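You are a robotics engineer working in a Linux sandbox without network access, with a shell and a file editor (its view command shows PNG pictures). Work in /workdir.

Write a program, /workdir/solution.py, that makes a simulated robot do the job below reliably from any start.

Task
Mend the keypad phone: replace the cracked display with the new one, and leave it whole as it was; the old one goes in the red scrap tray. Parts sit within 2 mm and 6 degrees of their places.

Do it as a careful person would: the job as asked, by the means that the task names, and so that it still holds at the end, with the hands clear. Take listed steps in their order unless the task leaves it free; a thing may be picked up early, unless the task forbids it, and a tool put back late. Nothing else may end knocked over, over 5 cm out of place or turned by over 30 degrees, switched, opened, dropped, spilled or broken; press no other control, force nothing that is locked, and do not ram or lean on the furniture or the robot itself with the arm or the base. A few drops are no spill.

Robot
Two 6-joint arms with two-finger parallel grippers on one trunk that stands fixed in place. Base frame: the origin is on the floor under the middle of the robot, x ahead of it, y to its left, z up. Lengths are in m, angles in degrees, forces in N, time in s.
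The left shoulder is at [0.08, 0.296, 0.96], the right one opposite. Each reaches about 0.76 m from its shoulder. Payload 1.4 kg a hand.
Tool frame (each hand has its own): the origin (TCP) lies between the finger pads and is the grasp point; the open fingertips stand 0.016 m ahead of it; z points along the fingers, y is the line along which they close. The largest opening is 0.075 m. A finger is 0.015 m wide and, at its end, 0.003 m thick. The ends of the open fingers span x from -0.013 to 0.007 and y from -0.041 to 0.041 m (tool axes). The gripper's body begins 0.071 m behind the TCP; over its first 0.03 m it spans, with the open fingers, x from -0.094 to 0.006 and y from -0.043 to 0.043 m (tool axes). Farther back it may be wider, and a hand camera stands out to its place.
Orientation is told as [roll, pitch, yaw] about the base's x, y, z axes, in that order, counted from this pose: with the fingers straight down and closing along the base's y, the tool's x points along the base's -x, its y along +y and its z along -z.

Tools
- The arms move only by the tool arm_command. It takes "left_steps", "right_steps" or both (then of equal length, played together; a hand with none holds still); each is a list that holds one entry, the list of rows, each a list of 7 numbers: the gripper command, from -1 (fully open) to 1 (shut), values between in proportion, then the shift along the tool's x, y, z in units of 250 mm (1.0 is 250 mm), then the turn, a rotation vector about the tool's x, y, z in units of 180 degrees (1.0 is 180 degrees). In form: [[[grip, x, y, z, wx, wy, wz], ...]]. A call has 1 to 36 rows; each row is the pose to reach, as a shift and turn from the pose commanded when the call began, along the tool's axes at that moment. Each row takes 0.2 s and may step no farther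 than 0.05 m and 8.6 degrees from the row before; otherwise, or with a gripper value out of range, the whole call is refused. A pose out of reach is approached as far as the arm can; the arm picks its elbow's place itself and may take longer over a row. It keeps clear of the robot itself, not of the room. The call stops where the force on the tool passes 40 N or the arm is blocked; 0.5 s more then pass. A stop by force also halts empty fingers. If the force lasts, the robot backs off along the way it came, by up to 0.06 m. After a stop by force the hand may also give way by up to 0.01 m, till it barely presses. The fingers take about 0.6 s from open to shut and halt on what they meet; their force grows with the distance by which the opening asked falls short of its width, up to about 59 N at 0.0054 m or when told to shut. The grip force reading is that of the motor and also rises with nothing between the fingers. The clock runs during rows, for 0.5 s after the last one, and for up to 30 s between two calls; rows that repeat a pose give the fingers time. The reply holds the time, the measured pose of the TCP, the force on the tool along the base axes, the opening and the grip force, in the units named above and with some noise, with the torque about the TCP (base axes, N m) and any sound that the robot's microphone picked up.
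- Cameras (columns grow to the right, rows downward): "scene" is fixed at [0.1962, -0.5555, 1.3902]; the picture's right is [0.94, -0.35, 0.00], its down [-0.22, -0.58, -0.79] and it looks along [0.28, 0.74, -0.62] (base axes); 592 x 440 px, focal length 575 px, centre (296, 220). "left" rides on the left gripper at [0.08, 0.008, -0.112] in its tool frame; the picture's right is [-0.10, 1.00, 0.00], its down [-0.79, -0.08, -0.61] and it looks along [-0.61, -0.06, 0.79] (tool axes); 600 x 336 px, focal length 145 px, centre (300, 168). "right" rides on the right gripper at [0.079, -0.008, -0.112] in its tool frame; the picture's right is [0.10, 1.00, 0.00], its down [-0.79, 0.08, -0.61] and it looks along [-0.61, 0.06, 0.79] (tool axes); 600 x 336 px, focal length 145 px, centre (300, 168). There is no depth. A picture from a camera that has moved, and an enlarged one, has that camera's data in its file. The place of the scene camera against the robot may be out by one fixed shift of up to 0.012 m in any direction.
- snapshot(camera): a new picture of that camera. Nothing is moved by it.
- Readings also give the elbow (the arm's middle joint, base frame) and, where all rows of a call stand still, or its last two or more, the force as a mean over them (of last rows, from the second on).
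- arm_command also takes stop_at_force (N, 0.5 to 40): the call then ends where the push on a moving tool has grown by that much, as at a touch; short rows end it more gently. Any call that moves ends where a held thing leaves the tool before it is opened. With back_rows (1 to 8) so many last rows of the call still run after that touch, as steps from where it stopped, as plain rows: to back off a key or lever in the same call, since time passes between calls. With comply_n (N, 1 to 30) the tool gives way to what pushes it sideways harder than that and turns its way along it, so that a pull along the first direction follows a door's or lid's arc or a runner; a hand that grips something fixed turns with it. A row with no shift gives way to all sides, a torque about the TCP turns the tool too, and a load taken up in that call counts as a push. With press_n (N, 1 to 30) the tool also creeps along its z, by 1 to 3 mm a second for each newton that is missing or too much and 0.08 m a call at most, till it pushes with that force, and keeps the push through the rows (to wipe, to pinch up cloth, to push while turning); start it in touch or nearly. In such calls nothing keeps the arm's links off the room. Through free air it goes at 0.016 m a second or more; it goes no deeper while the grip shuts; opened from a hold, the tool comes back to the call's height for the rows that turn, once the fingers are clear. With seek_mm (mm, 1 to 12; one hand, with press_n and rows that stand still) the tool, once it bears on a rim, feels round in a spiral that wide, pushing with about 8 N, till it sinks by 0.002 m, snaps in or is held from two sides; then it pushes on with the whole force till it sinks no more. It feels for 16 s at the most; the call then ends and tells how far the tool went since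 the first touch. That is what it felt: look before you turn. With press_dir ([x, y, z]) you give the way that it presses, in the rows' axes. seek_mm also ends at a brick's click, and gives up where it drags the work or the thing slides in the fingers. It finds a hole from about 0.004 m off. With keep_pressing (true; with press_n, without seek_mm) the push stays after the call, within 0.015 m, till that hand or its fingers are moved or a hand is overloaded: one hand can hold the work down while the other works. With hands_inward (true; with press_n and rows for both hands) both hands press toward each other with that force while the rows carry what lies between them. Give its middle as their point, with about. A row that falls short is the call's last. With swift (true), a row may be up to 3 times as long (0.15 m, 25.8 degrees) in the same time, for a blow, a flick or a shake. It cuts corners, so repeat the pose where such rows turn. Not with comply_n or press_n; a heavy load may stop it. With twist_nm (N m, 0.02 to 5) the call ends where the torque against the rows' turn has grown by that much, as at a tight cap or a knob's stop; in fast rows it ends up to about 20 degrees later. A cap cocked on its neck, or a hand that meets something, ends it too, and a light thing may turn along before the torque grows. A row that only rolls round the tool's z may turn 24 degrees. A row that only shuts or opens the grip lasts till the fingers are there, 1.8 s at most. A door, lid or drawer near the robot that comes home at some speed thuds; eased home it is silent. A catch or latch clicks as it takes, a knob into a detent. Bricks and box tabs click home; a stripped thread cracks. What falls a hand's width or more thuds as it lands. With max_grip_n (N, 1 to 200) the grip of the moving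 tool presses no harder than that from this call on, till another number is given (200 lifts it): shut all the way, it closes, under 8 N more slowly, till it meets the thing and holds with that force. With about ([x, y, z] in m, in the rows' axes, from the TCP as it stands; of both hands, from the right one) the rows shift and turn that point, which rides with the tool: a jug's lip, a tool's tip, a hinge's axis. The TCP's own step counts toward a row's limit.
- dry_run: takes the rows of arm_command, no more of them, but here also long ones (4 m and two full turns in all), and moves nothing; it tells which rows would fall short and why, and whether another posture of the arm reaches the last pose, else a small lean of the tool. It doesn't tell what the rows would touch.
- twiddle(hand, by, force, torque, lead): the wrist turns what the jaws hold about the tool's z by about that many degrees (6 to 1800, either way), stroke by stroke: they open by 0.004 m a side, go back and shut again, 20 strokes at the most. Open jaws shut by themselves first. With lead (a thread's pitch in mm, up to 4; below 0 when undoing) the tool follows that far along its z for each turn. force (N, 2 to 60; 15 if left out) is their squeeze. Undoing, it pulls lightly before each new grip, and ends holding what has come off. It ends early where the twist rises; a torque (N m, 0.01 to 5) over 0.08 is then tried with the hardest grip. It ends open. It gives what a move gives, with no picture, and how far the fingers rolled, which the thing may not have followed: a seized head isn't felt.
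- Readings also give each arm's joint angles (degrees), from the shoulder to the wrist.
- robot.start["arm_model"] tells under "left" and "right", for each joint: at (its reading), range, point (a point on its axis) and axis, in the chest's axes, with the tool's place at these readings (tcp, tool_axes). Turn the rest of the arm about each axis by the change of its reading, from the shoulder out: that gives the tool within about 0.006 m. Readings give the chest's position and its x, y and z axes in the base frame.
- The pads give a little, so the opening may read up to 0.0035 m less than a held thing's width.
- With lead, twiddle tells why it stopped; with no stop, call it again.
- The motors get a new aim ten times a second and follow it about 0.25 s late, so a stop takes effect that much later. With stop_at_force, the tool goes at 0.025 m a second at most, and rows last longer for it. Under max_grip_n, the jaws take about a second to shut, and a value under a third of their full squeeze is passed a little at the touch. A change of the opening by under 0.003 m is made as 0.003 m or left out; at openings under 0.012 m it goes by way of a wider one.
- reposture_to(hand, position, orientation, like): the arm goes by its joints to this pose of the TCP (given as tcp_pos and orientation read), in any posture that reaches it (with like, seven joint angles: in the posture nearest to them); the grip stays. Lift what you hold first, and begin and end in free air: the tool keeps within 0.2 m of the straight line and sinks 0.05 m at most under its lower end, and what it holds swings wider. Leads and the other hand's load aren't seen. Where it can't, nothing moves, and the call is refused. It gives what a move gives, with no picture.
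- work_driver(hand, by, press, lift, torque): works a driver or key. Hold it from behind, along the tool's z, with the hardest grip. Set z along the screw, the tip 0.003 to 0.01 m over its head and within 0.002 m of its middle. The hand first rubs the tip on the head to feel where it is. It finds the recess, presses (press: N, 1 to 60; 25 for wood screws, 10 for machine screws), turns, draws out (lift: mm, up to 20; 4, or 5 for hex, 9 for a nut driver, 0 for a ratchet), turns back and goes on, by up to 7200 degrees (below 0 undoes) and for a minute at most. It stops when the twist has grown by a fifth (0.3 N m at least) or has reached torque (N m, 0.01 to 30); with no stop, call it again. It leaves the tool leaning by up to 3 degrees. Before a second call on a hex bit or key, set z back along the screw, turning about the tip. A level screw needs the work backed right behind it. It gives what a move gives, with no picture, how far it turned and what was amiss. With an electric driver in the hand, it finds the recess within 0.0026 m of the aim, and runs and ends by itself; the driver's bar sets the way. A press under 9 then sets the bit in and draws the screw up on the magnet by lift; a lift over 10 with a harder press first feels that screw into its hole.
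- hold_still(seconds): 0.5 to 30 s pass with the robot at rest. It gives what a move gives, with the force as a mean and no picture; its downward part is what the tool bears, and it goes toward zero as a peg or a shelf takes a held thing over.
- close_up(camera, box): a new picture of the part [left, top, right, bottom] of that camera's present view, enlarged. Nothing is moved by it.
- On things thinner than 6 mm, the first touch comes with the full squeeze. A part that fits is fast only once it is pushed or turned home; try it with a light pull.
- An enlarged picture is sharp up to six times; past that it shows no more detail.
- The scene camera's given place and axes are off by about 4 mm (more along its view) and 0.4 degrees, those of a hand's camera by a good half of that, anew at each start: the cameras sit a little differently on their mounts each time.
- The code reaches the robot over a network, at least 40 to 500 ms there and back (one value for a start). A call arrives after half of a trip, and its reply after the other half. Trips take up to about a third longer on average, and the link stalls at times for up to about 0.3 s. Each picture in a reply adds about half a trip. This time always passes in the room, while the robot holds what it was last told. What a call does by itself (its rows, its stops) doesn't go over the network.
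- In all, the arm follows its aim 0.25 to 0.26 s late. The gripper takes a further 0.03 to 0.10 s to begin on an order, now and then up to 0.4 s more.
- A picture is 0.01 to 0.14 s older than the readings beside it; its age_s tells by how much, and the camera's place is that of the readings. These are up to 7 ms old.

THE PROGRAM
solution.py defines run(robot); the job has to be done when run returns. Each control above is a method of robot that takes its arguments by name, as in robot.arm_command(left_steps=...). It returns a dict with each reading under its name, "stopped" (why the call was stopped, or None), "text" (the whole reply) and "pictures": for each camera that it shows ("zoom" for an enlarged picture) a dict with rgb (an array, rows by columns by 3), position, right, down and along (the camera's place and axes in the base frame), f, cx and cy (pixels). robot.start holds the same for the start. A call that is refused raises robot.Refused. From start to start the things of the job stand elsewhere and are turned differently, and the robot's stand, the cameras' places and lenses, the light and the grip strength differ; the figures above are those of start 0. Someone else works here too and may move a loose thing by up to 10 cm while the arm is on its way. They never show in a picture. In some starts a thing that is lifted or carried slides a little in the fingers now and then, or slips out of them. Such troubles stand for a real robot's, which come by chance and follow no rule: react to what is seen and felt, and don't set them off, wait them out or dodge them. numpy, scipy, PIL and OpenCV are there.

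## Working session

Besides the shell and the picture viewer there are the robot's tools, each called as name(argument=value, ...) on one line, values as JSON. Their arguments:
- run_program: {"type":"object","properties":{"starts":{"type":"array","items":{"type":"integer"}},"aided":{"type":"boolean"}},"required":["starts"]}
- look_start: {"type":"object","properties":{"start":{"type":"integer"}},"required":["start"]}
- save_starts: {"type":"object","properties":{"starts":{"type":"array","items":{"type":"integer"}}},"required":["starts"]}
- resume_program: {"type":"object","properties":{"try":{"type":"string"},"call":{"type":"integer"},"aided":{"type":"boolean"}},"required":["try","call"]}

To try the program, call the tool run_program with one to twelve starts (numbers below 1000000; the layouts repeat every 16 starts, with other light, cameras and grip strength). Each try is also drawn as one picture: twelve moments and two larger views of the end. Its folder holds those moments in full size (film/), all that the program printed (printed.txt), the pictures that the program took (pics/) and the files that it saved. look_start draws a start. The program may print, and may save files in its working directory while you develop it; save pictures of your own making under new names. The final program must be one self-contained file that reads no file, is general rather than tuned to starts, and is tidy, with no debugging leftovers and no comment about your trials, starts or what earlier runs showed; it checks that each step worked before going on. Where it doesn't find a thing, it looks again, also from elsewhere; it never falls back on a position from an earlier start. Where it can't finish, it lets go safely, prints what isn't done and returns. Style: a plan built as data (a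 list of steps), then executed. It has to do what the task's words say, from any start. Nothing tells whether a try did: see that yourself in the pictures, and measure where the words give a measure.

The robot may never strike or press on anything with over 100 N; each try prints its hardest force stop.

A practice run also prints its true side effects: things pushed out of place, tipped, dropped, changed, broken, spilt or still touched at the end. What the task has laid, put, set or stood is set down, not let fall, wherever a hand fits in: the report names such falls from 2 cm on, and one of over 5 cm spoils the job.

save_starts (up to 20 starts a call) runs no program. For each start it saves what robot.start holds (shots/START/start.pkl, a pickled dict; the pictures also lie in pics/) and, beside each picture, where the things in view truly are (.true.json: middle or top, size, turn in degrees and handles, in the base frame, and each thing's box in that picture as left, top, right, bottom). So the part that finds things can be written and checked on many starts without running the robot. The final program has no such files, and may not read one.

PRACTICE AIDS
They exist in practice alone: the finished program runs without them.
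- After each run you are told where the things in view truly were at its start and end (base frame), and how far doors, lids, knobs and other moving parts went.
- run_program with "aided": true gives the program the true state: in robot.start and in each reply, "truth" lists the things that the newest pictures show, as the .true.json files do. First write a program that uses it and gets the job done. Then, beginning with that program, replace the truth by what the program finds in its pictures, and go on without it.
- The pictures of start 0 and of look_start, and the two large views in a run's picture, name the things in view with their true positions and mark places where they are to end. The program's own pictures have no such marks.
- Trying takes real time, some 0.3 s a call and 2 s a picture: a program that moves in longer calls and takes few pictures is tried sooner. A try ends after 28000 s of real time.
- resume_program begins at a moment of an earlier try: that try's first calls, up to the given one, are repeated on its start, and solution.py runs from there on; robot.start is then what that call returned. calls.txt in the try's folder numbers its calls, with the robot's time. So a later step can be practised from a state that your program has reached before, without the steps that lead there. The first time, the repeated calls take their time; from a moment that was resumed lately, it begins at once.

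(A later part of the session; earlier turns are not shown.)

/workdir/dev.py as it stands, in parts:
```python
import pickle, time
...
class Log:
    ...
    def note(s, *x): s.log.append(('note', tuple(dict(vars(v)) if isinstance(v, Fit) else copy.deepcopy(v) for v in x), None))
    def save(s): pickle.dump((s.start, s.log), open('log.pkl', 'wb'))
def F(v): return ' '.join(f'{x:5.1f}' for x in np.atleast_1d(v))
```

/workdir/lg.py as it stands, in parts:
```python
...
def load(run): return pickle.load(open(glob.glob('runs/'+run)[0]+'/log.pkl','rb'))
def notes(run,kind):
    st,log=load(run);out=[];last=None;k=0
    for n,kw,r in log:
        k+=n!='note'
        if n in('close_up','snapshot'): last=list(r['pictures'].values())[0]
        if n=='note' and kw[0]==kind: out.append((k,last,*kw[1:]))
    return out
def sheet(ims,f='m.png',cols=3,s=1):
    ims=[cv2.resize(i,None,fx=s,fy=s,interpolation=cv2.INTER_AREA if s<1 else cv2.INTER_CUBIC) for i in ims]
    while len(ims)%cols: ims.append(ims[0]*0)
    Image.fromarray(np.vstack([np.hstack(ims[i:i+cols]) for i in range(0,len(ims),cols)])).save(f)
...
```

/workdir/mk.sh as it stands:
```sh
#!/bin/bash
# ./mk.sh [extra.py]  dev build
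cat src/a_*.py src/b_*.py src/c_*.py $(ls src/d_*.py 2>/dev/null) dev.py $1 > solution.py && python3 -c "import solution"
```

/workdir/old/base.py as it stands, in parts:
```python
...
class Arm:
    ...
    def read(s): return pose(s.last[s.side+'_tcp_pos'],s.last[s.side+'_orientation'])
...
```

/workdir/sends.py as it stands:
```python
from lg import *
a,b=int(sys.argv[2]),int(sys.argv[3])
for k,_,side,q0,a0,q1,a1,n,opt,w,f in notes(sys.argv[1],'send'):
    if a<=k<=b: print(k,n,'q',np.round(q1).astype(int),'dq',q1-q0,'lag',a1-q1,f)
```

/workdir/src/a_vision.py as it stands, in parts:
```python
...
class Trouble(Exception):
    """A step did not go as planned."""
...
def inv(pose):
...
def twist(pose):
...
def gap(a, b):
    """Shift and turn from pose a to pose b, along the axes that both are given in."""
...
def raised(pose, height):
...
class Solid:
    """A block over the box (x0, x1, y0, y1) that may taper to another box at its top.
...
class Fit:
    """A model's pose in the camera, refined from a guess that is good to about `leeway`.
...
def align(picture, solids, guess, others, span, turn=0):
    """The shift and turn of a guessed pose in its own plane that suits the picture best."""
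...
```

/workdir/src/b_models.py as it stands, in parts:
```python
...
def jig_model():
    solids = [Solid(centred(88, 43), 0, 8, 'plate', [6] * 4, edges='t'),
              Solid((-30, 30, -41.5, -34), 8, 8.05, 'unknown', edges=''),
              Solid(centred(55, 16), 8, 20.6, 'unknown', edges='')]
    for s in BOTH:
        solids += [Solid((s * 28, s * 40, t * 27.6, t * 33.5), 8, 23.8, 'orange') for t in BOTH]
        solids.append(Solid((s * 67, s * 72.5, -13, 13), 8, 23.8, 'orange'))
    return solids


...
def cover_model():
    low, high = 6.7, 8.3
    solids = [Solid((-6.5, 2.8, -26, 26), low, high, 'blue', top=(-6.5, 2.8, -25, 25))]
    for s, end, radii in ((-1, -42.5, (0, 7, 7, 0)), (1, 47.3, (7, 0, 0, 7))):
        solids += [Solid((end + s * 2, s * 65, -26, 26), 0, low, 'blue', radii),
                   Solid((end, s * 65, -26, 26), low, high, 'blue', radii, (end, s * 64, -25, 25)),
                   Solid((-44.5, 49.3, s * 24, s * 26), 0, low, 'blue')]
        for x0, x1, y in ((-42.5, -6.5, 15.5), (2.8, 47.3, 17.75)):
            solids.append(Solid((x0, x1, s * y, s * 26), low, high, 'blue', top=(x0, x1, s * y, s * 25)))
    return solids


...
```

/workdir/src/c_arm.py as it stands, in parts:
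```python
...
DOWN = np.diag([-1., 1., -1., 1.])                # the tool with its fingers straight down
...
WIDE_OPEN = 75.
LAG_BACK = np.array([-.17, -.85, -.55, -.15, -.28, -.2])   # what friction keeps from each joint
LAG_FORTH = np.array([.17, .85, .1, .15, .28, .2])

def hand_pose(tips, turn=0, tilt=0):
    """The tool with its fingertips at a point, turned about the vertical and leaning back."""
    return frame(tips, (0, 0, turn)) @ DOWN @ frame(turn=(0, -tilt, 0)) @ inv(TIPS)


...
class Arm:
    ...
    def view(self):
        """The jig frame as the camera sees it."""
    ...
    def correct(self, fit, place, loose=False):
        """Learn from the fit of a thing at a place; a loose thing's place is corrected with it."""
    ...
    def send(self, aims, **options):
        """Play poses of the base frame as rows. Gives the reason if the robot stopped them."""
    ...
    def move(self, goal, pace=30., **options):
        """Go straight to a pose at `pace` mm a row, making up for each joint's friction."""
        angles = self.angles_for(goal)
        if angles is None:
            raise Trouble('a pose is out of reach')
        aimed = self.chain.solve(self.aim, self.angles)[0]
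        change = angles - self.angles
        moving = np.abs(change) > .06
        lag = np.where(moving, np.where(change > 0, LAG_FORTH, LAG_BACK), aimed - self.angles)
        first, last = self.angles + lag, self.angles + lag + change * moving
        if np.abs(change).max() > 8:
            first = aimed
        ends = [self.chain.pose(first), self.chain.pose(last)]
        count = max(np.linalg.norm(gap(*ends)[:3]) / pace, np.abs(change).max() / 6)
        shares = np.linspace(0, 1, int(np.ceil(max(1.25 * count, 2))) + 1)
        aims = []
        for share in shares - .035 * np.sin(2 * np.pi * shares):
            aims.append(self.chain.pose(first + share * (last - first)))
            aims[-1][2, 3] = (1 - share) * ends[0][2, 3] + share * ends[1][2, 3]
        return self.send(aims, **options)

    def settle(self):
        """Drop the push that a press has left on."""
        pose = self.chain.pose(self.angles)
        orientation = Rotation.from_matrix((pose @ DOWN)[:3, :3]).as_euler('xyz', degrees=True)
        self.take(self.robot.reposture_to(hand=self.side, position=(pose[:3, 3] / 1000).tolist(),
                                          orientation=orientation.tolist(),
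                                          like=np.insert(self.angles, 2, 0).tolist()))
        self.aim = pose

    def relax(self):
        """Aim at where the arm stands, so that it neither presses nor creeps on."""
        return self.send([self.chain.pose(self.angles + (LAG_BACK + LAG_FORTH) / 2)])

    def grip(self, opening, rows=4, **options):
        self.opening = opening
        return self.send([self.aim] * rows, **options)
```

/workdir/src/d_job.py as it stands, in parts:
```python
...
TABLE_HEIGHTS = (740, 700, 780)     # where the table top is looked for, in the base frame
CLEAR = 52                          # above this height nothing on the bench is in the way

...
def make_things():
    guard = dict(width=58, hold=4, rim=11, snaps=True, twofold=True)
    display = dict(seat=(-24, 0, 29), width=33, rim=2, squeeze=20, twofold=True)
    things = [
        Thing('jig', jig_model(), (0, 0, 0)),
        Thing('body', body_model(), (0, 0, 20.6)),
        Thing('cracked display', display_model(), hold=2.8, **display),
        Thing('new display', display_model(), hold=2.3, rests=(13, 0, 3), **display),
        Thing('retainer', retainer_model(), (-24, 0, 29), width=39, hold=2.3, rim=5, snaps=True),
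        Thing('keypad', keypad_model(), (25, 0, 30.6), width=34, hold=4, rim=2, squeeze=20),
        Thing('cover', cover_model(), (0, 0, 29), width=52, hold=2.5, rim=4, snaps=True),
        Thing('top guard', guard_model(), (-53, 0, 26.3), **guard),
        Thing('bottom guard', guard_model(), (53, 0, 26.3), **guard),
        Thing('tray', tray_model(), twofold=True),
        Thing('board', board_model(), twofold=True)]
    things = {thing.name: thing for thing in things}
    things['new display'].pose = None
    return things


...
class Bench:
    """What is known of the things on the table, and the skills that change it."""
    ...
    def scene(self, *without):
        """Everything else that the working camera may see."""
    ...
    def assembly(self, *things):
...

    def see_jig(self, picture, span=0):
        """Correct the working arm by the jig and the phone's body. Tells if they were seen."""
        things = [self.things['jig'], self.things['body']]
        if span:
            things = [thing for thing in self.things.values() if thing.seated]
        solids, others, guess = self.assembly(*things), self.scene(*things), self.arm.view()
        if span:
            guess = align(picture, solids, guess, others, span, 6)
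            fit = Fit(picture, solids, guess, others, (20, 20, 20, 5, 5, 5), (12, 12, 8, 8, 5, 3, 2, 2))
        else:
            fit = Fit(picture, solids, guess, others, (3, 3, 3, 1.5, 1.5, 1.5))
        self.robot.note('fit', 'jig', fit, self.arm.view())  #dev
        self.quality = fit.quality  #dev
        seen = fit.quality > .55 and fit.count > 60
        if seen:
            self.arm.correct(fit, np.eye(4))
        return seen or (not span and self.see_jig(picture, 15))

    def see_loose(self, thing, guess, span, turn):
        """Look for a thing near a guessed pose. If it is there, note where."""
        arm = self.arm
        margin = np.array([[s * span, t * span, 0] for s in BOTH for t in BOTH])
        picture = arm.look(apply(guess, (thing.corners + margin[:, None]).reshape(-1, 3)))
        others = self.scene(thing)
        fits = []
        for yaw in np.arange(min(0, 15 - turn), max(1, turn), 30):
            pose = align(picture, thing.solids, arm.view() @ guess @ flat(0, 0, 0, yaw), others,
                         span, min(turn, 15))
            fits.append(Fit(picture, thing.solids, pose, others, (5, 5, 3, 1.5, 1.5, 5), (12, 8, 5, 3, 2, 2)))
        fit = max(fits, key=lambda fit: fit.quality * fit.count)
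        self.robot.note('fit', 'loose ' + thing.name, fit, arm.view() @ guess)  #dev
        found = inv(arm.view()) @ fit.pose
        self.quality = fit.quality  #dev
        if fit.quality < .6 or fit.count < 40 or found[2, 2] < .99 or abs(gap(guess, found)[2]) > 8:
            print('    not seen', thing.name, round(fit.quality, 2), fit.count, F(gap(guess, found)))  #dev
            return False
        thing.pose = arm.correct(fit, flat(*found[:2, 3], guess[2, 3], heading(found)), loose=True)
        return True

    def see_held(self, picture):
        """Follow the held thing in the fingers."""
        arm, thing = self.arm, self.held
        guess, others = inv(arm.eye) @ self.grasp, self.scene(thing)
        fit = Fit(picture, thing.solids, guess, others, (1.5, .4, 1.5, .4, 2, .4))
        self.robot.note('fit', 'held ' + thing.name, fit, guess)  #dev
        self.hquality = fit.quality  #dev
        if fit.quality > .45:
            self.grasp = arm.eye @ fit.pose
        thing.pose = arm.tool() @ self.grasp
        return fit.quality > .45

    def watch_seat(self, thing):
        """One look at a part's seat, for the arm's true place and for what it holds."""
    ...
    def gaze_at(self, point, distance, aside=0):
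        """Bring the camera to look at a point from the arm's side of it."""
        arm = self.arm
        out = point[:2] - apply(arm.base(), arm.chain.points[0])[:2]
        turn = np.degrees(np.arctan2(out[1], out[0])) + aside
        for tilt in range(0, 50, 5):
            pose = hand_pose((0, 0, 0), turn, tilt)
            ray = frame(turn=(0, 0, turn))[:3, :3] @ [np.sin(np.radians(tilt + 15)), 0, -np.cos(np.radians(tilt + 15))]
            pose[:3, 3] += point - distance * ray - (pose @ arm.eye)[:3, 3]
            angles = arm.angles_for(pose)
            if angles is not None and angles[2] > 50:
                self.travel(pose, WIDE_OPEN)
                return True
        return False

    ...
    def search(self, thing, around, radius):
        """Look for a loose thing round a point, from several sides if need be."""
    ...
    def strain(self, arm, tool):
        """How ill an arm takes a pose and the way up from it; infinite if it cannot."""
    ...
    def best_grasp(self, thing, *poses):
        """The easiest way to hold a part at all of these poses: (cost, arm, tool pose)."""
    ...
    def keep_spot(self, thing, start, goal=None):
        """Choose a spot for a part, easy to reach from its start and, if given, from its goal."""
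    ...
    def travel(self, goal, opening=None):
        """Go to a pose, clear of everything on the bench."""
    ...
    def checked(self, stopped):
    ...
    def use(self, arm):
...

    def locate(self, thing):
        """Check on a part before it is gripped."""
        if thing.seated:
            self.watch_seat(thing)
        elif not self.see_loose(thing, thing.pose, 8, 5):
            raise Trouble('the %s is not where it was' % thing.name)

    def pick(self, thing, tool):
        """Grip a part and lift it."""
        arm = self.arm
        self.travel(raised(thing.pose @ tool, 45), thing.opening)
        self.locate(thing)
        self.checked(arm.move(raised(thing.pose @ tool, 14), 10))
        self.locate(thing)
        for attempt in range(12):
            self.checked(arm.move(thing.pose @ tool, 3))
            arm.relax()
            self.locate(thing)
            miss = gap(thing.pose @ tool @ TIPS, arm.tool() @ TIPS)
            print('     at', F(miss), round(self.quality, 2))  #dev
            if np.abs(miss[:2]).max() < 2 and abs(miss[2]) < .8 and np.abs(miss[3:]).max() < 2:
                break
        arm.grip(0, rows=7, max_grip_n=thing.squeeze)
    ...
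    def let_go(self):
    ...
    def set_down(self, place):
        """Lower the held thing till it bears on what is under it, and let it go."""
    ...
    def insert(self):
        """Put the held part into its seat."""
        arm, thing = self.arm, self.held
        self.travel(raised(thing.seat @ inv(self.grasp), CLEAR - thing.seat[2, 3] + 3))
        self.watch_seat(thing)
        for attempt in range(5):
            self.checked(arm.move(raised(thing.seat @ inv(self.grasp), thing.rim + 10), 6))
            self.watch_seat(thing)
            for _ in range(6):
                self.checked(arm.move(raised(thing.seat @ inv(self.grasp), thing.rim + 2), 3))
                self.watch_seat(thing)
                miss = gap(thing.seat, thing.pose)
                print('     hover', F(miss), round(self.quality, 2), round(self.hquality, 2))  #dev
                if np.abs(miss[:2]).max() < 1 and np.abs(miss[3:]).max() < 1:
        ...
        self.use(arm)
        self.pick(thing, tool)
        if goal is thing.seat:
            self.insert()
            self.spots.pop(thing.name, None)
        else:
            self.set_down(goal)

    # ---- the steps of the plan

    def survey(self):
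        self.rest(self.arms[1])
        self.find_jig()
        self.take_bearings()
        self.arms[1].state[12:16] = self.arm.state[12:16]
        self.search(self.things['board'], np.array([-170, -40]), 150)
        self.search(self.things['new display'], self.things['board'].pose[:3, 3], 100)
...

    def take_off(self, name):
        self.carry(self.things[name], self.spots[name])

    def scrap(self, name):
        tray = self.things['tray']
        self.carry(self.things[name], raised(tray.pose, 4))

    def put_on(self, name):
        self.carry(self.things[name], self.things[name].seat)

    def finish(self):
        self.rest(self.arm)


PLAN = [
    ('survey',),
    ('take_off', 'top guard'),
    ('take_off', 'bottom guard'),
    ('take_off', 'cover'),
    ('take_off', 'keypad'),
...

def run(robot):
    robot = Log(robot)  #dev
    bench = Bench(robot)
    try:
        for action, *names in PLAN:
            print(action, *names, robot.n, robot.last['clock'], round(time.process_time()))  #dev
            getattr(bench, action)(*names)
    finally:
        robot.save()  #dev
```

View /workdir/m.png

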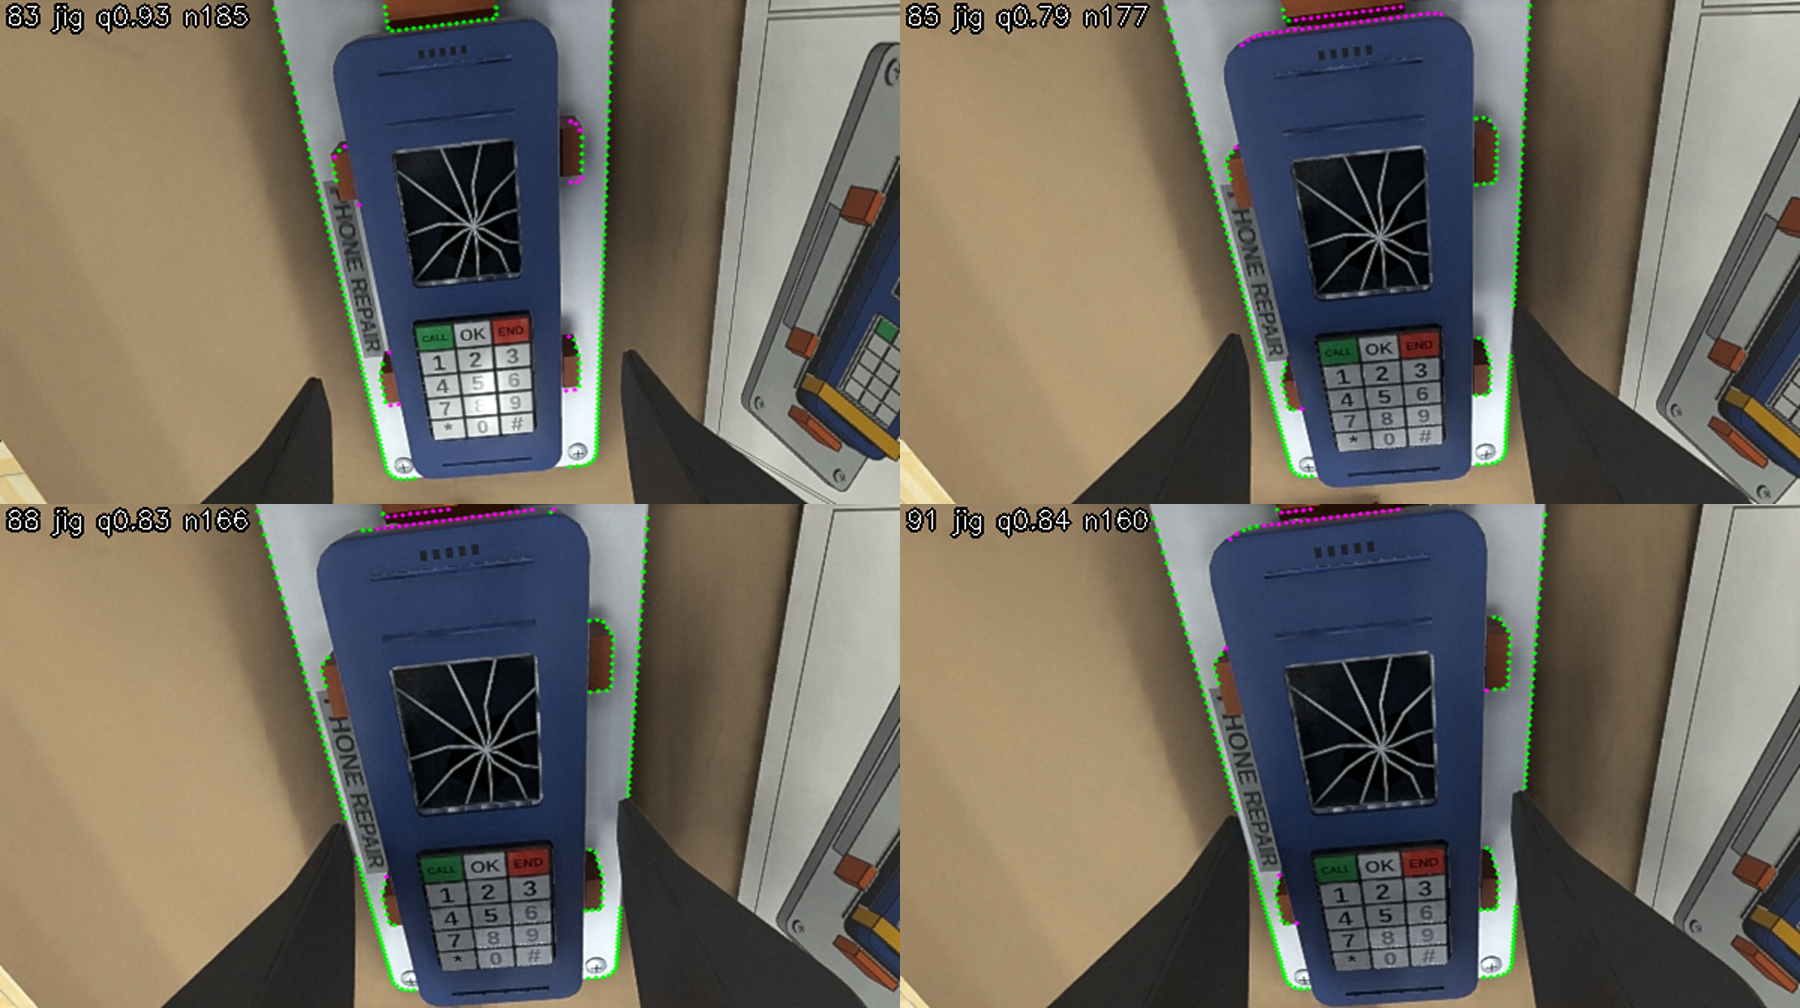

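```bash
cd /workdir && python3 - <<'E'
s=open('src/b_models.py').read()
s=s.replace("""        solids.append(Solid((s * 67, s * 72.5, -13, 13), 8, 23.8, 'orange'))
""","""        solids += [Solid((s * 67, s * 72.5, -13, 13), 8, 23.8, 'orange'),
                   Solid((s * 65.1, s * 67, -13, 13), 8, 23.8, 'unknown', edges='')]
""")
s=s.replace("low, high = 6.7, 8.3","low, high = 7.6, 9.2")
open('src/b_models.py','w').write(s)

s=open('src/c_arm.py').read()
a=s.index("LAG_BACK =");b=s.index("\n\ndef hand_pose")
s=s[:a]+'''LAGS = np.array([[-.3, -1.05, -.5, -.45, -.4, -.25],    # what friction keeps from each joint after
                 [-.17, -.9, -.5, -.17, -.27, -.2],     # a long and a short move back,
                 [.17, .8, .15, .17, .27, .2],          # and a short and a long move forth
                 [.23, .85, .3, .4, .4, .25]])
'''+s[b:]
s=s.replace("""        lag = np.where(moving, np.where(change > 0, LAG_FORTH, LAG_BACK), aimed - self.angles)
""","""        lag = [np.interp(part, (-1, -.06, .06, 1), lags) for part, lags in zip(change, LAGS.T)]
        lag = np.where(moving, lag, aimed - self.angles)
""")
s=s.replace("(LAG_BACK + LAG_FORTH) / 2","LAGS.mean(0)")
s=s.replace('''        """Drop the push that a press has left on."""
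        pose = self.chain.pose(self.angles)''','''        """Drop the push that a press or a stop has left on, and know the aim anew."""
        pose = self.chain.pose(self.angles + LAGS.mean(0))''')
s=s.replace('''    def grip(self''','''    def press(self, force, **options):
        """Push straight down. Tells if something was heard to snap home."""
        self.sounds = ''
        down = (self.aim[:3, :3].T @ [0, 0, -1]).tolist()
        self.send([self.aim] * 3, press_n=force, press_dir=down, **options)
        self.settle()
        return 'snap' in self.sounds

    def grip(self''')
open('src/c_arm.py','w').write(s)

s=open('src/d_job.py').read()
s=s.replace("CLEAR = 52 ","CLEAR = 49 ")
s=s.replace("width=34, hold=4, rim=2, squeeze=20","width=34, hold=4, rim=2, squeeze=10")
a=s.index("    def see_jig(");b=s.index("    def see_loose(")
s=s[:a]+'''    def see_jig(self, picture, span=0):
        """Correct the working arm by the jig and the parts seated in it. Tells if they were seen."""
        things = [thing for thing in self.things.values() if thing.seated]
        solids, others, guess = self.assembly(*things), self.scene(*things), self.arm.view()
        if span:
            guess = align(picture, solids, guess, others, span, 6)
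            fit = Fit(picture, solids, guess, others, (20, 20, 20, 5, 5, 5), (12, 12, 8, 8, 5, 3, 2, 2))
        else:
            fit = Fit(picture, solids, guess, others, (3, 3, 3, 1.5, 1.5, 1.5))
        self.robot.note('fit', 'jig', fit, self.arm.view(), self.state())  #dev
        self.quality = fit.quality
        seen = fit.quality > .6 and fit.count > 60
        if seen:
            self.arm.correct(fit, np.eye(4))
        return seen or (not span and self.see_jig(picture, 15))

    def state(self):  #dev
        return dict(poses={n: t.pose for n, t in self.things.items()}, seated=[n for n, t in self.things.items() if t.seated], held=self.held and self.held.name, grasp=self.grasp, eye=self.arm.eye, width=self.arm.width, view=self.arm.view(), side=self.arm.side)  #dev

'''+s[b:]
s=s.replace("'loose ' + thing.name, fit, arm.view() @ guess)","'loose ' + thing.name, fit, arm.view() @ guess, self.state())")
s=s.replace("'held ' + thing.name, fit, guess)","'held ' + thing.name, fit, guess, self.state())")
s=s.replace("self.travel(pose, WIDE_OPEN)","self.travel(pose, None if self.held else WIDE_OPEN)")
a=s.index("    def locate(");b=s.index("    def pick(")
s=s[:a]+'''    def see_on_phone(self, thing):
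        """Measure how a part lies on the phone."""
        arm, guess, thing.pose = self.arm, thing.pose, thing.pose.copy()
        picture = self.watch_seat(thing)
        fit = Fit(picture, thing.solids, arm.view() @ guess, self.scene(thing), (2, 2, 2, 2, 2, 2))
        self.robot.note('fit', 'on phone ' + thing.name, fit, arm.view() @ guess, self.state())  #dev
        print('   on phone', F(gap(thing.seat, inv(arm.view()) @ fit.pose)), round(fit.quality, 2))  #dev
        if fit.quality > .6:
            thing.pose = inv(arm.view()) @ fit.pose
        return fit.quality > .6

    def locate(self, thing):
        """Check that a thing is still where it was last seen."""
        if thing.seated:
            self.watch_seat(thing)
        elif not (self.see_on_phone(thing) if thing.pose[2, 3] > 20
                  else self.see_loose(thing, thing.pose, 8, 5)):
            self.search(thing, thing.pose[:3, 3], 130)
            raise Trouble('the %s was not where it had been' % thing.name)

'''+s[b:]
s=s.replace("for attempt in range(12):","for attempt in range(6):")
a=s.index("        for attempt in range(5):");b=s.index("    # ---- the steps of the plan")
s=s[:a]+'''        for feel in (False, False, True, False, True):
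            self.checked(arm.move(raised(thing.seat @ inv(self.grasp), thing.rim + 9), 6))
            self.watch_seat(thing)
            for _ in range(5):
                self.checked(arm.move(raised(thing.seat @ inv(self.grasp), thing.rim + 2), 3))
                self.watch_seat(thing)
                miss = gap(thing.seat, thing.pose)
                print('     hover', F(miss), round(self.quality, 2), round(self.hquality, 2))  #dev
                if np.abs(miss[:2]).max() < .9 and np.abs(miss[3:]).max() < 1:
                    break
            before, t0 = self.grasp, self.robot.last['clock']  #dev
            force = 25 if thing.snaps else 5
            snapped = (feel and arm.press(force, seek_mm=3)) or arm.press(force)
            self.checked(None)
            self.watch_seat(thing)
            miss = gap(thing.seat, thing.pose)
            print('   pressed', F(miss), arm.sounds, 'slip', F(twist(inv(before) @ self.grasp)), F(self.robot.last['clock'] - t0))  #dev
            if snapped or (not thing.snaps and np.abs(miss[:3]).max() < 1.2):
                break
        self.let_go()
        thing.pose = thing.seat if snapped else thing.pose
        seen = self.see_on_phone(thing)
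        miss = np.abs(gap(thing.seat, thing.pose))
        if not (seen and miss[:3].max() < (2 if snapped else 1.2) and miss[3:].max() < 3):
            raise Trouble('the %s did not go home' % thing.name)
        thing.pose = thing.seat

    def bring(self, thing, goal):
        """Get a part into a hand that can take it to a pose, by way of the table if need be."""
        if self.held is thing:
            if self.strain(self.arm, goal @ inv(self.grasp)) < 20:
                return
            self.set_down(self.keep_spot(thing, thing.pose, goal))
        if self.best_grasp(thing, thing.pose, goal)[0] > 20:
            spot = self.keep_spot(thing, thing.pose, goal)
            self.bring(thing, spot)
            self.set_down(spot)
        cost, arm, tool = self.best_grasp(thing, thing.pose, goal)
        print('  carry', thing.name, arm.side, F(twist(tool @ DOWN)[3:]), F(cost))  #dev
        self.use(arm)
        self.pick(thing, tool)

    def recover(self):
        """Get the hand up and away from whatever went wrong."""
        arm = self.arm
        arm.settle()
        if self.held is None and arm.opening == 0:
            arm.grip(min(WIDE_OPEN, arm.width + 15))
        self.travel(raised(arm.tool(), 15))

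'''+s[b:]
a=s.index("    def take_off(");b=s.index("    def finish(")
s=s[:a]+'''    def take_off(self, name):
        self.bring(self.things[name], self.spots[name])
        self.set_down(self.spots[name])

    def scrap(self, name):
        tray = self.things['tray']
        self.bring(self.things[name], raised(tray.pose, 4))
        self.travel(raised(tray.pose, CLEAR) @ inv(self.grasp))
        self.locate(tray)
        self.set_down(raised(tray.pose, 4))
        self.spots.pop(name, None)

    def put_on(self, name):
        self.bring(self.things[name], self.things[name].seat)
        self.insert()
        self.spots.pop(name, None)

'''+s[b:]
a=s.index("def run(robot)")
s=s[:a]+'''def run(robot):
    robot = Log(robot)  #dev
    bench = Bench(robot)
    try:
        for action, *names in PLAN:
            for attempt in range(4):
                print(action, *names, robot.n, robot.last['clock'], round(time.process_time()))  #dev
                try:
                    if attempt:
                        bench.recover()
                    getattr(bench, action)(*names)
                    break
                except (Trouble, robot.Refused) as trouble:
                    print('TROUBLE', robot.n, trouble)
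            else:
                return
    finally:
        robot.save()  #dev
'''
open('src/d_job.py','w').write(s)

# dev: keep the console short
s=open('dev.py').read()
s+='''
import builtins
_lines = []
def print(*a):
    line = ' '.join(str(x) for x in a); _lines.append(line)
    if line.startswith(('TROUBLE', 'Not', 'finish', 'Done')): builtins.print(line)
def _save(s):
    open('dev.txt', 'w').write('\\n'.join(_lines) + '\\n')
    for n, kw, r in s.log:
        for p in (r or {}).get('pictures', {}).values():
            if isinstance(p.get('rgb'), np.ndarray): p['jpg'] = cv2.imencode('.png', p.pop('rgb'))[1] if False else p.pop('rgb').shape
    pickle.dump((s.start, s.log), open('log.pkl', 'wb'))
Log.save = _save
'''
s=s.replace("p['jpg'] = cv2.imencode('.png', p.pop('rgb'))[1] if False else p.pop('rgb').shape","p.pop('rgb')")
open('dev.py','w').write(s)
s=open('lg.py').read()
s=s.replace("        if n in('close_up','snapshot'): last=list(r['pictures'].values())[0]\n","        if n in('close_up','snapshot'): last=Lazy(list(r['pictures'].values())[0],file=f\"{glob.glob('runs/'+run)[0]}/pics/{k+1:03d}_{list(r['pictures'])[0]}.png\",truth=r.get('truth'))\n")
s=s.replace("def notes(","class Lazy(dict):\n    def __missing__(s,k): return np.array(Image.open(s['file']).convert('RGB'))\ndef notes(")
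open('lg.py','w').write(s)
E
./mk.sh; python3 - <<'E'
from lg import *
n=notes('027_start2','fit')[20];print(n[0],n[1]['file'],np.abs(n[1]['rgb'].astype(int)-n[1]['x']).max())
E
```

```text
Traceback (most recent call last):
  File "<stdin>", line 2, in <module>
  File "/workdir/lg.py", line 6, in __missing__
    def __missing__(s,k): return np.array(Image.open(s['file']).convert('RGB'))
                                          ~~~~~~~~~~^^^^^^^^^^^
    fp = builtins.open(filename, "rb")
FileNotFoundError: [Errno 2] No such file or directory: 'runs/027_start2/pics/048_zoom.png'
```

```bash
cd /workdir && ls runs/027_start2/pics | grep png | head -30 | tr '\n' ' '; grep -n -E "close_up|snapshot" runs/027_start2/calls.txt | head -27 | cut -d: -f1 | tr '\n' ' '; ls runs/027_start2/pics | grep -c png; grep -c -E "close_up|snapshot" runs/027_start2/calls.txt;  ls runs/027_start2/pics | grep png | tail -4
```

```text
000_left.png 000_right.png 000_scene.png 004_left.png 005_zoom.png 007_zoom.png 008_zoom.png 011_zoom.png 012_zoom.png 013_zoom.png 015_zoom.png 016_zoom.png 017_zoom.png 020_zoom.png 021_zoom.png 022_zoom.png 025_zoom.png 026_left.png 028_zoom.png 031_zoom.png 034_zoom.png 043_zoom.png 044_zoom.png 047_zoom.png 056_zoom.png 060_zoom.png 062_zoom.png 066_zoom.png 069_zoom.png 072_zoom.png 3 4 6 7 9 10 11 13 14 15 17 18 19 21 22 24 26 29 36 37 40 47 50 52 55 58 61 187
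184
566_zoom.png
568_zoom.png
570_zoom.png
574_zoom.png
```

```bash
cd /workdir && python3 - <<'E'
s=open('lg.py').read()
a=s.index("def notes(");b=s.index("def sheet(")
s=s[:a]+'''def notes(run,kind):
    st,log=load(run);out=[];last=None;k=0
    files=iter(sorted(f for f in glob.glob(glob.glob('runs/'+run)[0]+'/pics/*.png') if '/000_' not in f))
    for n,kw,r in log:
        k+=n!='note'
        if n in('close_up','snapshot'): last=Lazy(list(r['pictures'].values())[0],file=next(files),truth=r.get('truth'))
        if n=='note' and kw[0]==kind: out.append((k,last,*kw[1:]))
    return out
'''+s[b:]
open('lg.py','w').write(s)
E
python3 - <<'E'
from lg import *
n=notes('027_start2','fit')[120];print(n[0],n[1]['file'],np.abs(n[1]['rgb'].astype(int)-n[1]['x']).max())
E
```

```text
288 runs/027_start2/pics/329_zoom.png 0
```

run_program(starts=[32,35,37,44,45,40], aided=true)

```text
start 32: the program ran to its end; ended at 40 s after 27 calls; force stops 0; side effects: none; picture: runs/028_start32/film.png
truly, at the start (base frame, m): new display middle [0.478, 0.289, 0.755], turned -99.0 degrees; keypad middle [0.5, 0.11, 0.775], turned -90.0 degrees; keypad phone body middle [0.5, 0.135, 0.766], turned -90.0 degrees; blue front cover middle [0.5, 0.135, 0.774], turned -90.0 degrees; yellow guard middle [0.5, 0.188, 0.773], turned -90.0 degrees; yellow guard middle [0.5, 0.082, 0.773], turned -90.0 degrees; cracked display middle [0.5, 0.159, 0.771], turned -90.0 degrees; red scrap tray inside top [0.52, -0.165, 0.744], turned -90.0 degrees; display rest board middle [0.478, 0.289, 0.746], turned -103.0 degrees; red scrap tray middle [0.52, -0.165, 0.751], turned -90.0 degrees; phone repair leaflet middle [0.696, 0.065, 0.873], turned -90.0 degrees
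truly, at the end (base frame, m): new display middle [0.478, 0.289, 0.755], turned -99.0 degrees; keypad middle [0.5, 0.11, 0.775], turned -90.0 degrees; keypad phone body middle [0.5, 0.135, 0.766], turned -90.0 degrees; steel retainer middle [0.5, 0.155, 0.772], turned -90.0 degrees; blue front cover middle [0.5, 0.135, 0.774], turned -90.0 degrees; yellow guard middle [0.5, 0.188, 0.773], turned -90.0 degrees; yellow guard middle [0.5, 0.082, 0.773], turned -90.0 degrees; cracked display middle [0.5, 0.159, 0.771], turned -90.0 degrees; red scrap tray inside top [0.52, -0.165, 0.744], turned -90.0 degrees; aluminium plunger middle [0.396, -0.491, 0.781], turned -90.0 degrees; aluminium plunger middle [0.396, -0.543, 0.781], turned -90.0 degrees; aluminium plunger middle [0.452, -0.491, 0.781], turned -90.0 degrees; display rest board middle [0.478, 0.289, 0.746], turned -103.0 degrees; aluminium plunger middle [0.452, -0.543, 0.781], turned -90.0 degrees; green cartridge middle [0.508, -0.491, 0.789], turned -90.0 degrees; phone repair leaflet middle [0.696, 0.065, 0.873], turned -90.0 degrees
TROUBLE 22 there is no room to put the retainer down
TROUBLE 25 the phone was not found
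TROUBLE 26 a pose is out of reach
TROUBLE 27 a pose is out of reach

start 35: the program ran to its end; ended at 747 s after 505 calls; force stops 0; side effects: none; picture: runs/028_start35/film.png
truly, at the start (base frame, m): new display middle [0.274, 0.233, 0.755], turned -69.0 degrees; keypad middle [0.4, 0.01, 0.775], turned -90.0 degrees; keypad phone body middle [0.4, 0.035, 0.766], turned -90.0 degrees; steel retainer middle [0.4, 0.054, 0.772], turned -90.0 degrees; blue front cover middle [0.4, 0.035, 0.774], turned -90.0 degrees; yellow guard middle [0.4, 0.088, 0.773], turned -90.0 degrees; yellow guard middle [0.4, -0.018, 0.773], turned -90.0 degrees; cracked display middle [0.4, 0.059, 0.771], turned -90.0 degrees; red scrap tray inside top [0.42, -0.265, 0.744], turned -90.0 degrees; display rest board middle [0.274, 0.233, 0.746], turned -73.0 degrees; red scrap tray middle [0.42, -0.265, 0.751], turned -90.0 degrees; phone repair leaflet middle [0.557, 0.075, 0.873], turned -89.0 degrees
truly, at the end (base frame, m): new display middle [0.4, 0.059, 0.771], turned -90.0 degrees; keypad middle [0.4, 0.01, 0.775], turned -90.0 degrees; keypad phone body middle [0.4, 0.035, 0.766], turned -90.0 degrees; steel retainer middle [0.4, 0.054, 0.772], turned -90.0 degrees; blue front cover middle [0.4, 0.035, 0.774], turned -90.0 degrees; yellow guard middle [0.4, 0.088, 0.773], turned -90.0 degrees; yellow guard middle [0.4, -0.018, 0.774], turned -90.0 degrees; cracked display middle [0.419, -0.264, 0.746], turned -90.0 degrees; red scrap tray inside top [0.42, -0.265, 0.744], turned -90.0 degrees; display rest board middle [0.274, 0.233, 0.746], turned -73.0 degrees; red scrap tray middle [0.42, -0.265, 0.751], turned -90.0 degrees; aluminium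 plunger middle [0.296, -0.591, 0.781], turned -90.0 degrees; aluminium plunger middle [0.352, -0.591, 0.781], turned -90.0 degrees; green cartridge middle [0.408, -0.591, 0.789], turned -90.0 degrees; aluminium plunger middle [0.296, -0.643, 0.781], turned -90.0 degrees; blue cartridge middle [0.464, -0.591, 0.789], turned -90.0 degrees
TROUBLE 194 the tray was not where it had been
finish 503 740.5 57

start 37: the program ran to its end; ended at 1238 s after 748 calls; force stops 0; side effects: none; picture: runs/028_start37/film.png
truly, at the start (base frame, m): new display middle [0.389, 0.213, 0.755], turned -91.0 degrees; keypad middle [0.45, -0.04, 0.775], turned -90.0 degrees; keypad phone body middle [0.45, -0.015, 0.766], turned -90.0 degrees; steel retainer middle [0.45, 0.004, 0.772], turned -90.0 degrees; blue front cover middle [0.45, -0.015, 0.774], turned -90.0 degrees; yellow guard middle [0.45, 0.038, 0.773], turned -90.0 degrees; yellow guard middle [0.45, -0.068, 0.773], turned -90.0 degrees; cracked display middle [0.45, 0.009, 0.771], turned -90.0 degrees; red scrap tray inside top [0.47, -0.315, 0.744], turned -90.0 degrees; display rest board middle [0.389, 0.213, 0.746], turned -95.0 degrees; red scrap tray middle [0.47, -0.315, 0.751], turned -90.0 degrees; phone repair leaflet middle [0.612, -0.005, 0.873], turned -92.0 degrees
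truly, at the end (base frame, m): new display middle [0.45, 0.009, 0.771], turned -90.0 degrees; keypad middle [0.45, -0.04, 0.775], turned -90.0 degrees; keypad phone body middle [0.45, -0.015, 0.766], turned -90.0 degrees; steel retainer middle [0.45, 0.004, 0.772], turned -90.0 degrees; blue front cover middle [0.45, -0.015, 0.774], turned -90.0 degrees; yellow guard middle [0.456, 0.036, 0.778], turned -89.0 degrees; yellow guard middle [0.451, -0.136, 0.747], turned -90.0 degrees; cracked display middle [0.47, -0.317, 0.746], turned -90.0 degrees; red scrap tray inside top [0.47, -0.315, 0.744], turned -90.0 degrees; phone repair leaflet middle [0.612, -0.005, 0.873], turned -92.0 degrees; display rest board middle [0.389, 0.213, 0.746], turned -95.0 degrees; red scrap tray middle [0.47, -0.315, 0.751], turned -90.0 degrees; aluminium plunger middle [0.346, -0.641, 0.781], turned -90.0 degrees; aluminium plunger middle [0.402, -0.641, 0.781], turned -90.0 degrees; green cartridge middle [0.458, -0.641, 0.789], turned -90.0 degrees; aluminium plunger middle [0.346, -0.693, 0.781], turned -90.0 degrees
TROUBLE 203 the fingers missed the cracked display
TROUBLE 220 the fingers missed the cracked display
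TROUBLE 296 the new display did not go home
TROUBLE 363 the new display did not go home
TROUBLE 532 the keypad did not go home
TROUBLE 681 the top guard did not go home
TROUBLE 704 the top guard was not found
TROUBLE 726 the top guard was not found
TROUBLE 748 the top guard was not found

start 44: the program ran to its end; ended at 45 s after 27 calls; force stops 0; side effects: none; picture: runs/028_start44/film.png
truly, at the start (base frame, m): new display middle [0.538, 0.374, 0.755], turned -86.0 degrees; keypad middle [0.55, 0.11, 0.775], turned -90.0 degrees; keypad phone body middle [0.55, 0.135, 0.766], turned -90.0 degrees; blue front cover middle [0.55, 0.135, 0.774], turned -90.0 degrees; yellow guard middle [0.55, 0.188, 0.773], turned -90.0 degrees; yellow guard middle [0.55, 0.082, 0.773], turned -90.0 degrees; cracked display middle [0.55, 0.159, 0.771], turned -90.0 degrees; red scrap tray inside top [0.57, -0.165, 0.744], turned -90.0 degrees; display rest board middle [0.538, 0.374, 0.746], turned -90.0 degrees; phone repair leaflet middle [0.727, 0.186, 0.873], turned -94.0 degrees; red scrap tray middle [0.57, -0.165, 0.751], turned -90.0 degrees
truly, at the end (base frame, m): new display middle [0.538, 0.374, 0.755], turned -86.0 degrees; keypad middle [0.55, 0.11, 0.775], turned -90.0 degrees; keypad phone body middle [0.55, 0.135, 0.766], turned -90.0 degrees; steel retainer middle [0.55, 0.154, 0.772], turned -90.0 degrees; blue front cover middle [0.55, 0.135, 0.774], turned -90.0 degrees; yellow guard middle [0.55, 0.188, 0.773], turned -90.0 degrees; yellow guard middle [0.55, 0.082, 0.773], turned -90.0 degrees; cracked display middle [0.55, 0.159, 0.771], turned -90.0 degrees; red scrap tray inside top [0.57, -0.165, 0.744],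 turned -90.0 degrees; aluminium plunger middle [0.446, -0.491, 0.781], turned -90.0 degrees; aluminium plunger middle [0.446, -0.543, 0.781], turned -90.0 degrees; aluminium plunger middle [0.502, -0.491, 0.781], turned -90.0 degrees; phone repair leaflet middle [0.727, 0.186, 0.873], turned -94.0 degrees; aluminium plunger middle [0.502, -0.543, 0.781], turned -90.0 degrees; display rest board middle [0.538, 0.374, 0.746], turned -90.0 degrees; green cartridge middle [0.558, -0.491, 0.789], turned -90.0 degrees
TROUBLE 22 there is no room to put the top guard down
TROUBLE 25 the phone was not found
TROUBLE 26 a pose is out of reach
TROUBLE 27 a pose is out of reach

start 45: the program ran to its end; ended at 342 s after 243 calls; force stops 0; side effects: none; picture: runs/028_start45/film.png
truly, at the start (base frame, m): new display middle [0.406, 0.118, 0.755], turned -91.0 degrees; keypad middle [0.45, -0.09, 0.775], turned -90.0 degrees; keypad phone body middle [0.45, -0.065, 0.766], turned -90.0 degrees; blue front cover middle [0.45, -0.065, 0.774], turned -90.0 degrees; yellow guard middle [0.45, -0.012, 0.773], turned -90.0 degrees; yellow guard middle [0.45, -0.118, 0.773], turned -90.0 degrees; cracked display middle [0.45, -0.041, 0.771], turned -90.0 degrees; red scrap tray inside top [0.47, -0.365, 0.744], turned -90.0 degrees; display rest board middle [0.406, 0.118, 0.746], turned -95.0 degrees; red scrap tray middle [0.47, -0.365, 0.751], turned -90.0 degrees; phone repair leaflet middle [0.635, -0.049, 0.873], turned -90.0 degrees
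truly, at the end (base frame, m): new display middle [0.406, 0.118, 0.755], turned -91.0 degrees; keypad middle [0.36, -0.165, 0.745], turned -90.0 degrees; keypad phone body middle [0.45, -0.065, 0.766], turned -90.0 degrees; steel retainer middle [0.26, -0.079, 0.743], turned -90.0 degrees; blue front cover middle [0.35, -0.065, 0.744], turned -90.0 degrees; yellow guard middle [0.351, 0.034, 0.747], turned -90.0 degrees; yellow guard middle [0.448, -0.184, 0.747], turned -90.0 degrees; cracked display middle [0.472, -0.366, 0.746], turned -90.0 degrees; red scrap tray inside top [0.47, -0.365, 0.744], turned -90.0 degrees; red scrap tray middle [0.47, -0.365, 0.751], turned -90.0 degrees; display rest board middle [0.406, 0.118, 0.746], turned -95.0 degrees; phone repair leaflet middle [0.635, -0.049, 0.873], turned -90.0 degrees
TROUBLE 78 the bottom guard did not stay where it was put
TROUBLE 237 there is no room to put the new display down
TROUBLE 239 there is no room to put the new display down
TROUBLE 241 there is no room to put the new display down
TROUBLE 243 there is no room to put the new display down

start 40: the program ran to its end; ended at 632 s after 484 calls; force stops 0; side effects: none; picture: runs/028_start40/film.png
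truly, at the start (base frame, m): new display middle [0.344, 0.187, 0.755], turned -70.0 degrees; keypad middle [0.45, 0.06, 0.775], turned -90.0 degrees; keypad phone body middle [0.45, 0.085, 0.766], turned -90.0 degrees; steel retainer middle [0.45, 0.105, 0.772], turned -90.0 degrees; blue front cover middle [0.45, 0.085, 0.774], turned -90.0 degrees; yellow guard middle [0.45, 0.138, 0.773], turned -90.0 degrees; yellow guard middle [0.45, 0.032, 0.773], turned -90.0 degrees; cracked display middle [0.45, 0.109, 0.771], turned -90.0 degrees; red scrap tray inside top [0.47, -0.215, 0.744], turned -90.0 degrees; display rest board middle [0.344, 0.187, 0.746], turned -74.0 degrees; red scrap tray middle [0.47, -0.215, 0.751], turned -90.0 degrees; phone repair leaflet middle [0.618, 0.11, 0.873], turned -94.0 degrees
truly, at the end (base frame, m): new display middle [0.45, 0.109, 0.771], turned -90.0 degrees; keypad middle [0.45, 0.06, 0.775], turned -90.0 degrees; keypad phone body middle [0.45, 0.085, 0.766], turned -90.0 degrees; blue front cover middle [0.45, 0.085, 0.774], turned -90.0 degrees; yellow guard middle [0.45, 0.138, 0.773], turned -90.0 degrees; yellow guard middle [0.45, 0.032, 0.773], turned -90.0 degrees; cracked display middle [0.469, -0.216, 0.746], turned -90.0 degrees; red scrap tray inside top [0.47, -0.215, 0.744], turned -90.0 degrees; aluminium plunger middle [0.346, -0.541, 0.781], turned -90.0 degrees; display rest board middle [0.344, 0.187, 0.746], turned -74.0 degrees; aluminium plunger middle [0.402, -0.541, 0.781], turned -90.0 degrees; aluminium plunger middle [0.346, -0.593, 0.781], turned -90.0 degrees; green cartridge middle [0.458, -0.541, 0.789], turned -90.0 degrees; aluminium plunger middle [0.402, -0.593, 0.781], turned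 -90.0 degrees; red scrap tray middle [0.47, -0.215, 0.751], turned -90.0 degrees; cartridge board middle [0.43, -0.565, 0.749], turned -90.0 degrees
TROUBLE 173 the fingers missed the cracked display
TROUBLE 187 the fingers missed the cracked display
finish 482 626.1 57
```

```bash
cd /workdir
cat runs/028_start32/dev.txt | head -22; cat runs/028_start44/dev.txt | head -20;  grep -v "^     " runs/028_start45/dev.txt | tail -42; cat > t7.py <<'E'
from lg import *
ims=[]
for run in sys.argv[1:]:
    n=notes(run,'map')[0];ims+= [n[1]['rgb'],cv2.resize(np.dstack([n[2][::-1]*255]*3).astype(np.uint8),(600,336),interpolation=0)]
sheet(ims,'m.png',2,1)
E
python3 t7.py 028_start32 028_start44 028_start45
```

```text
survey 0 0.0 0
     sighting 0.63 [488. 142.] -90
     sighting 0.37 [623. -29.] 90
     sighting 0.37 [257. 100.] -90
  eye  78.7   6.4 -113.1 -28.4 -31.4  91.8 0.97
     sighting 0.7 [-154.  -20.] -10
     sighting 0.41 [-122.  -30.] -20
  found board -153.9 -21.3   0.0   0.0   0.0 -13.6 0.91
     sighting 0.96 [-157.  -20.] -90
     sighting 0.78 [-141.  -18.] 0
  found new display -154.1 -21.7  13.0   0.0   0.0  -9.6 1.0
     sighting 0.83 [304.  26.] 0
     sighting 0.54 [346.  30.] 10
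     sighting 0.46 [262.  22.] 10
  found tray 303.5  23.5   0.0   0.0   0.0   0.4 0.79
  spot cover left -10.0 -100.0   4.0
  spot bottom guard left -240.0   0.0  11.7
  spot keypad left -110.0 -120.0   7.2
  spot top guard left  90.0 -100.0   7.0
TROUBLE 22 there is no room to put the retainer down
survey 22 32.4 15
TROUBLE 25 the phone was not found
survey 0 0.0 0
     sighting 0.6 [536. 139.] -90
     sighting 0.35 [254. 109.] -90
     sighting 0.33 [686. 217.] 0
  eye  81.1   8.2 -110.5 -28.4 -31.3  91.7 0.9
     sighting 0.71 [-240.  -12.] 0
  found board -239.9 -11.0   0.0   0.0   0.0  -0.1 0.92
     sighting 0.95 [-237.  -10.] -90
     sighting 0.75 [-253.  -10.] 0
     sighting 0.31 [-237.  -26.] 30
  found new display -239.7 -11.4  13.0   0.0   0.0   3.9 1.0
     sighting 0.83 [304.  24.] 0
     sighting 0.55 [346.  30.] 10
     sighting 0.5 [318.  64.] 80
  found tray 303.7  22.4   0.0   0.0   0.0   0.3 0.85
  spot cover left   0.0 -100.0   4.0
  spot bottom guard left -120.0 -30.0   7.0
  spot keypad left -100.0 -120.0   6.9
TROUBLE 22 there is no room to put the top guard down
survey 22 34.8 11
  carry bottom guard right   0.0   0.0   0.0   0.0
   grip  57.4  -0.3   1.4   1.6  -0.1  -0.1  -0.3
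   pull  -1.7 11 
   held   0.0   0.1  -0.7  -0.1   2.2   0.1 0.86
   held  -0.1  -0.0  -0.0  -0.0   0.4   0.0 0.86
   down 0  -0.8   0.4  -1.2  -0.1   0.2   0.1   0.6  -0.5   4.2
take_off cover 118 164.1 16
  carry cover right   0.0   0.0 180.0   1.6
   grip  51.2   0.5   0.2  -0.1   0.1  -0.0   0.0
   pull  -8.2 26 pop
   held  -0.1  -0.1   0.0  -0.0  -1.0  -0.0 0.83
   held  -0.6   0.1  -4.4   0.1   1.6   0.2 0.83
   down 0  -0.9  -0.2   0.2   0.1   0.0   0.0  -0.4  -0.3   6.7
take_off keypad 157 218.1 20
  carry keypad right   0.0   0.0 180.0   0.0
   grip  33.0   0.1  -0.1  -0.1   0.0  -0.1   0.0
   pull  -2.3 16 
   held  -1.9  -0.2  -1.9   0.1   1.4   0.0 0.8
   held   0.0   0.0  -0.0  -0.0  -0.4  -0.0 0.83
   down 0  -0.7   0.4  -1.4  -0.0   0.0  -0.1  -0.3  -0.9   6.8
take_off retainer 186 256.8 22
  carry retainer right   0.0   0.0 180.0   5.3
   grip  38.6  -0.0  -0.3  -0.4   0.2   0.1  -0.1
   pull  -8.5 26 pop
   held   0.9   0.1   0.9  -0.0  -0.3   0.0 0.58
   held   0.2   0.1   0.1  -0.0   0.3  -0.1 0.89
   down 0  -0.1  -1.0   1.4  -0.2  -0.1   0.1  -1.2  -1.3   8.0
scrap cracked display 212 293.9 23
  carry cracked display right   0.0   0.0 180.0   5.3
   grip  32.0  -0.4   0.4   1.7  -0.0  -0.1  -0.0
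   pull  -1.0 11 
   held  -0.2   0.0   0.5   0.0  -0.1   0.0 0.95
   held   0.2   0.0   0.4  -0.0  -0.3   0.0 0.98
   down 0   0.1   1.2   0.1  -0.0  -0.0   0.0   0.5   0.2   4.9
put_on new display 237 330.4 24
TROUBLE 237 there is no room to put the new display down
put_on new display 237 330.4 26
TROUBLE 239 there is no room to put the new display down
put_on new display 239 334.6 27
TROUBLE 241 there is no room to put the new display down
put_on new display 241 338.4 29
TROUBLE 243 there is no room to put the new display down
```

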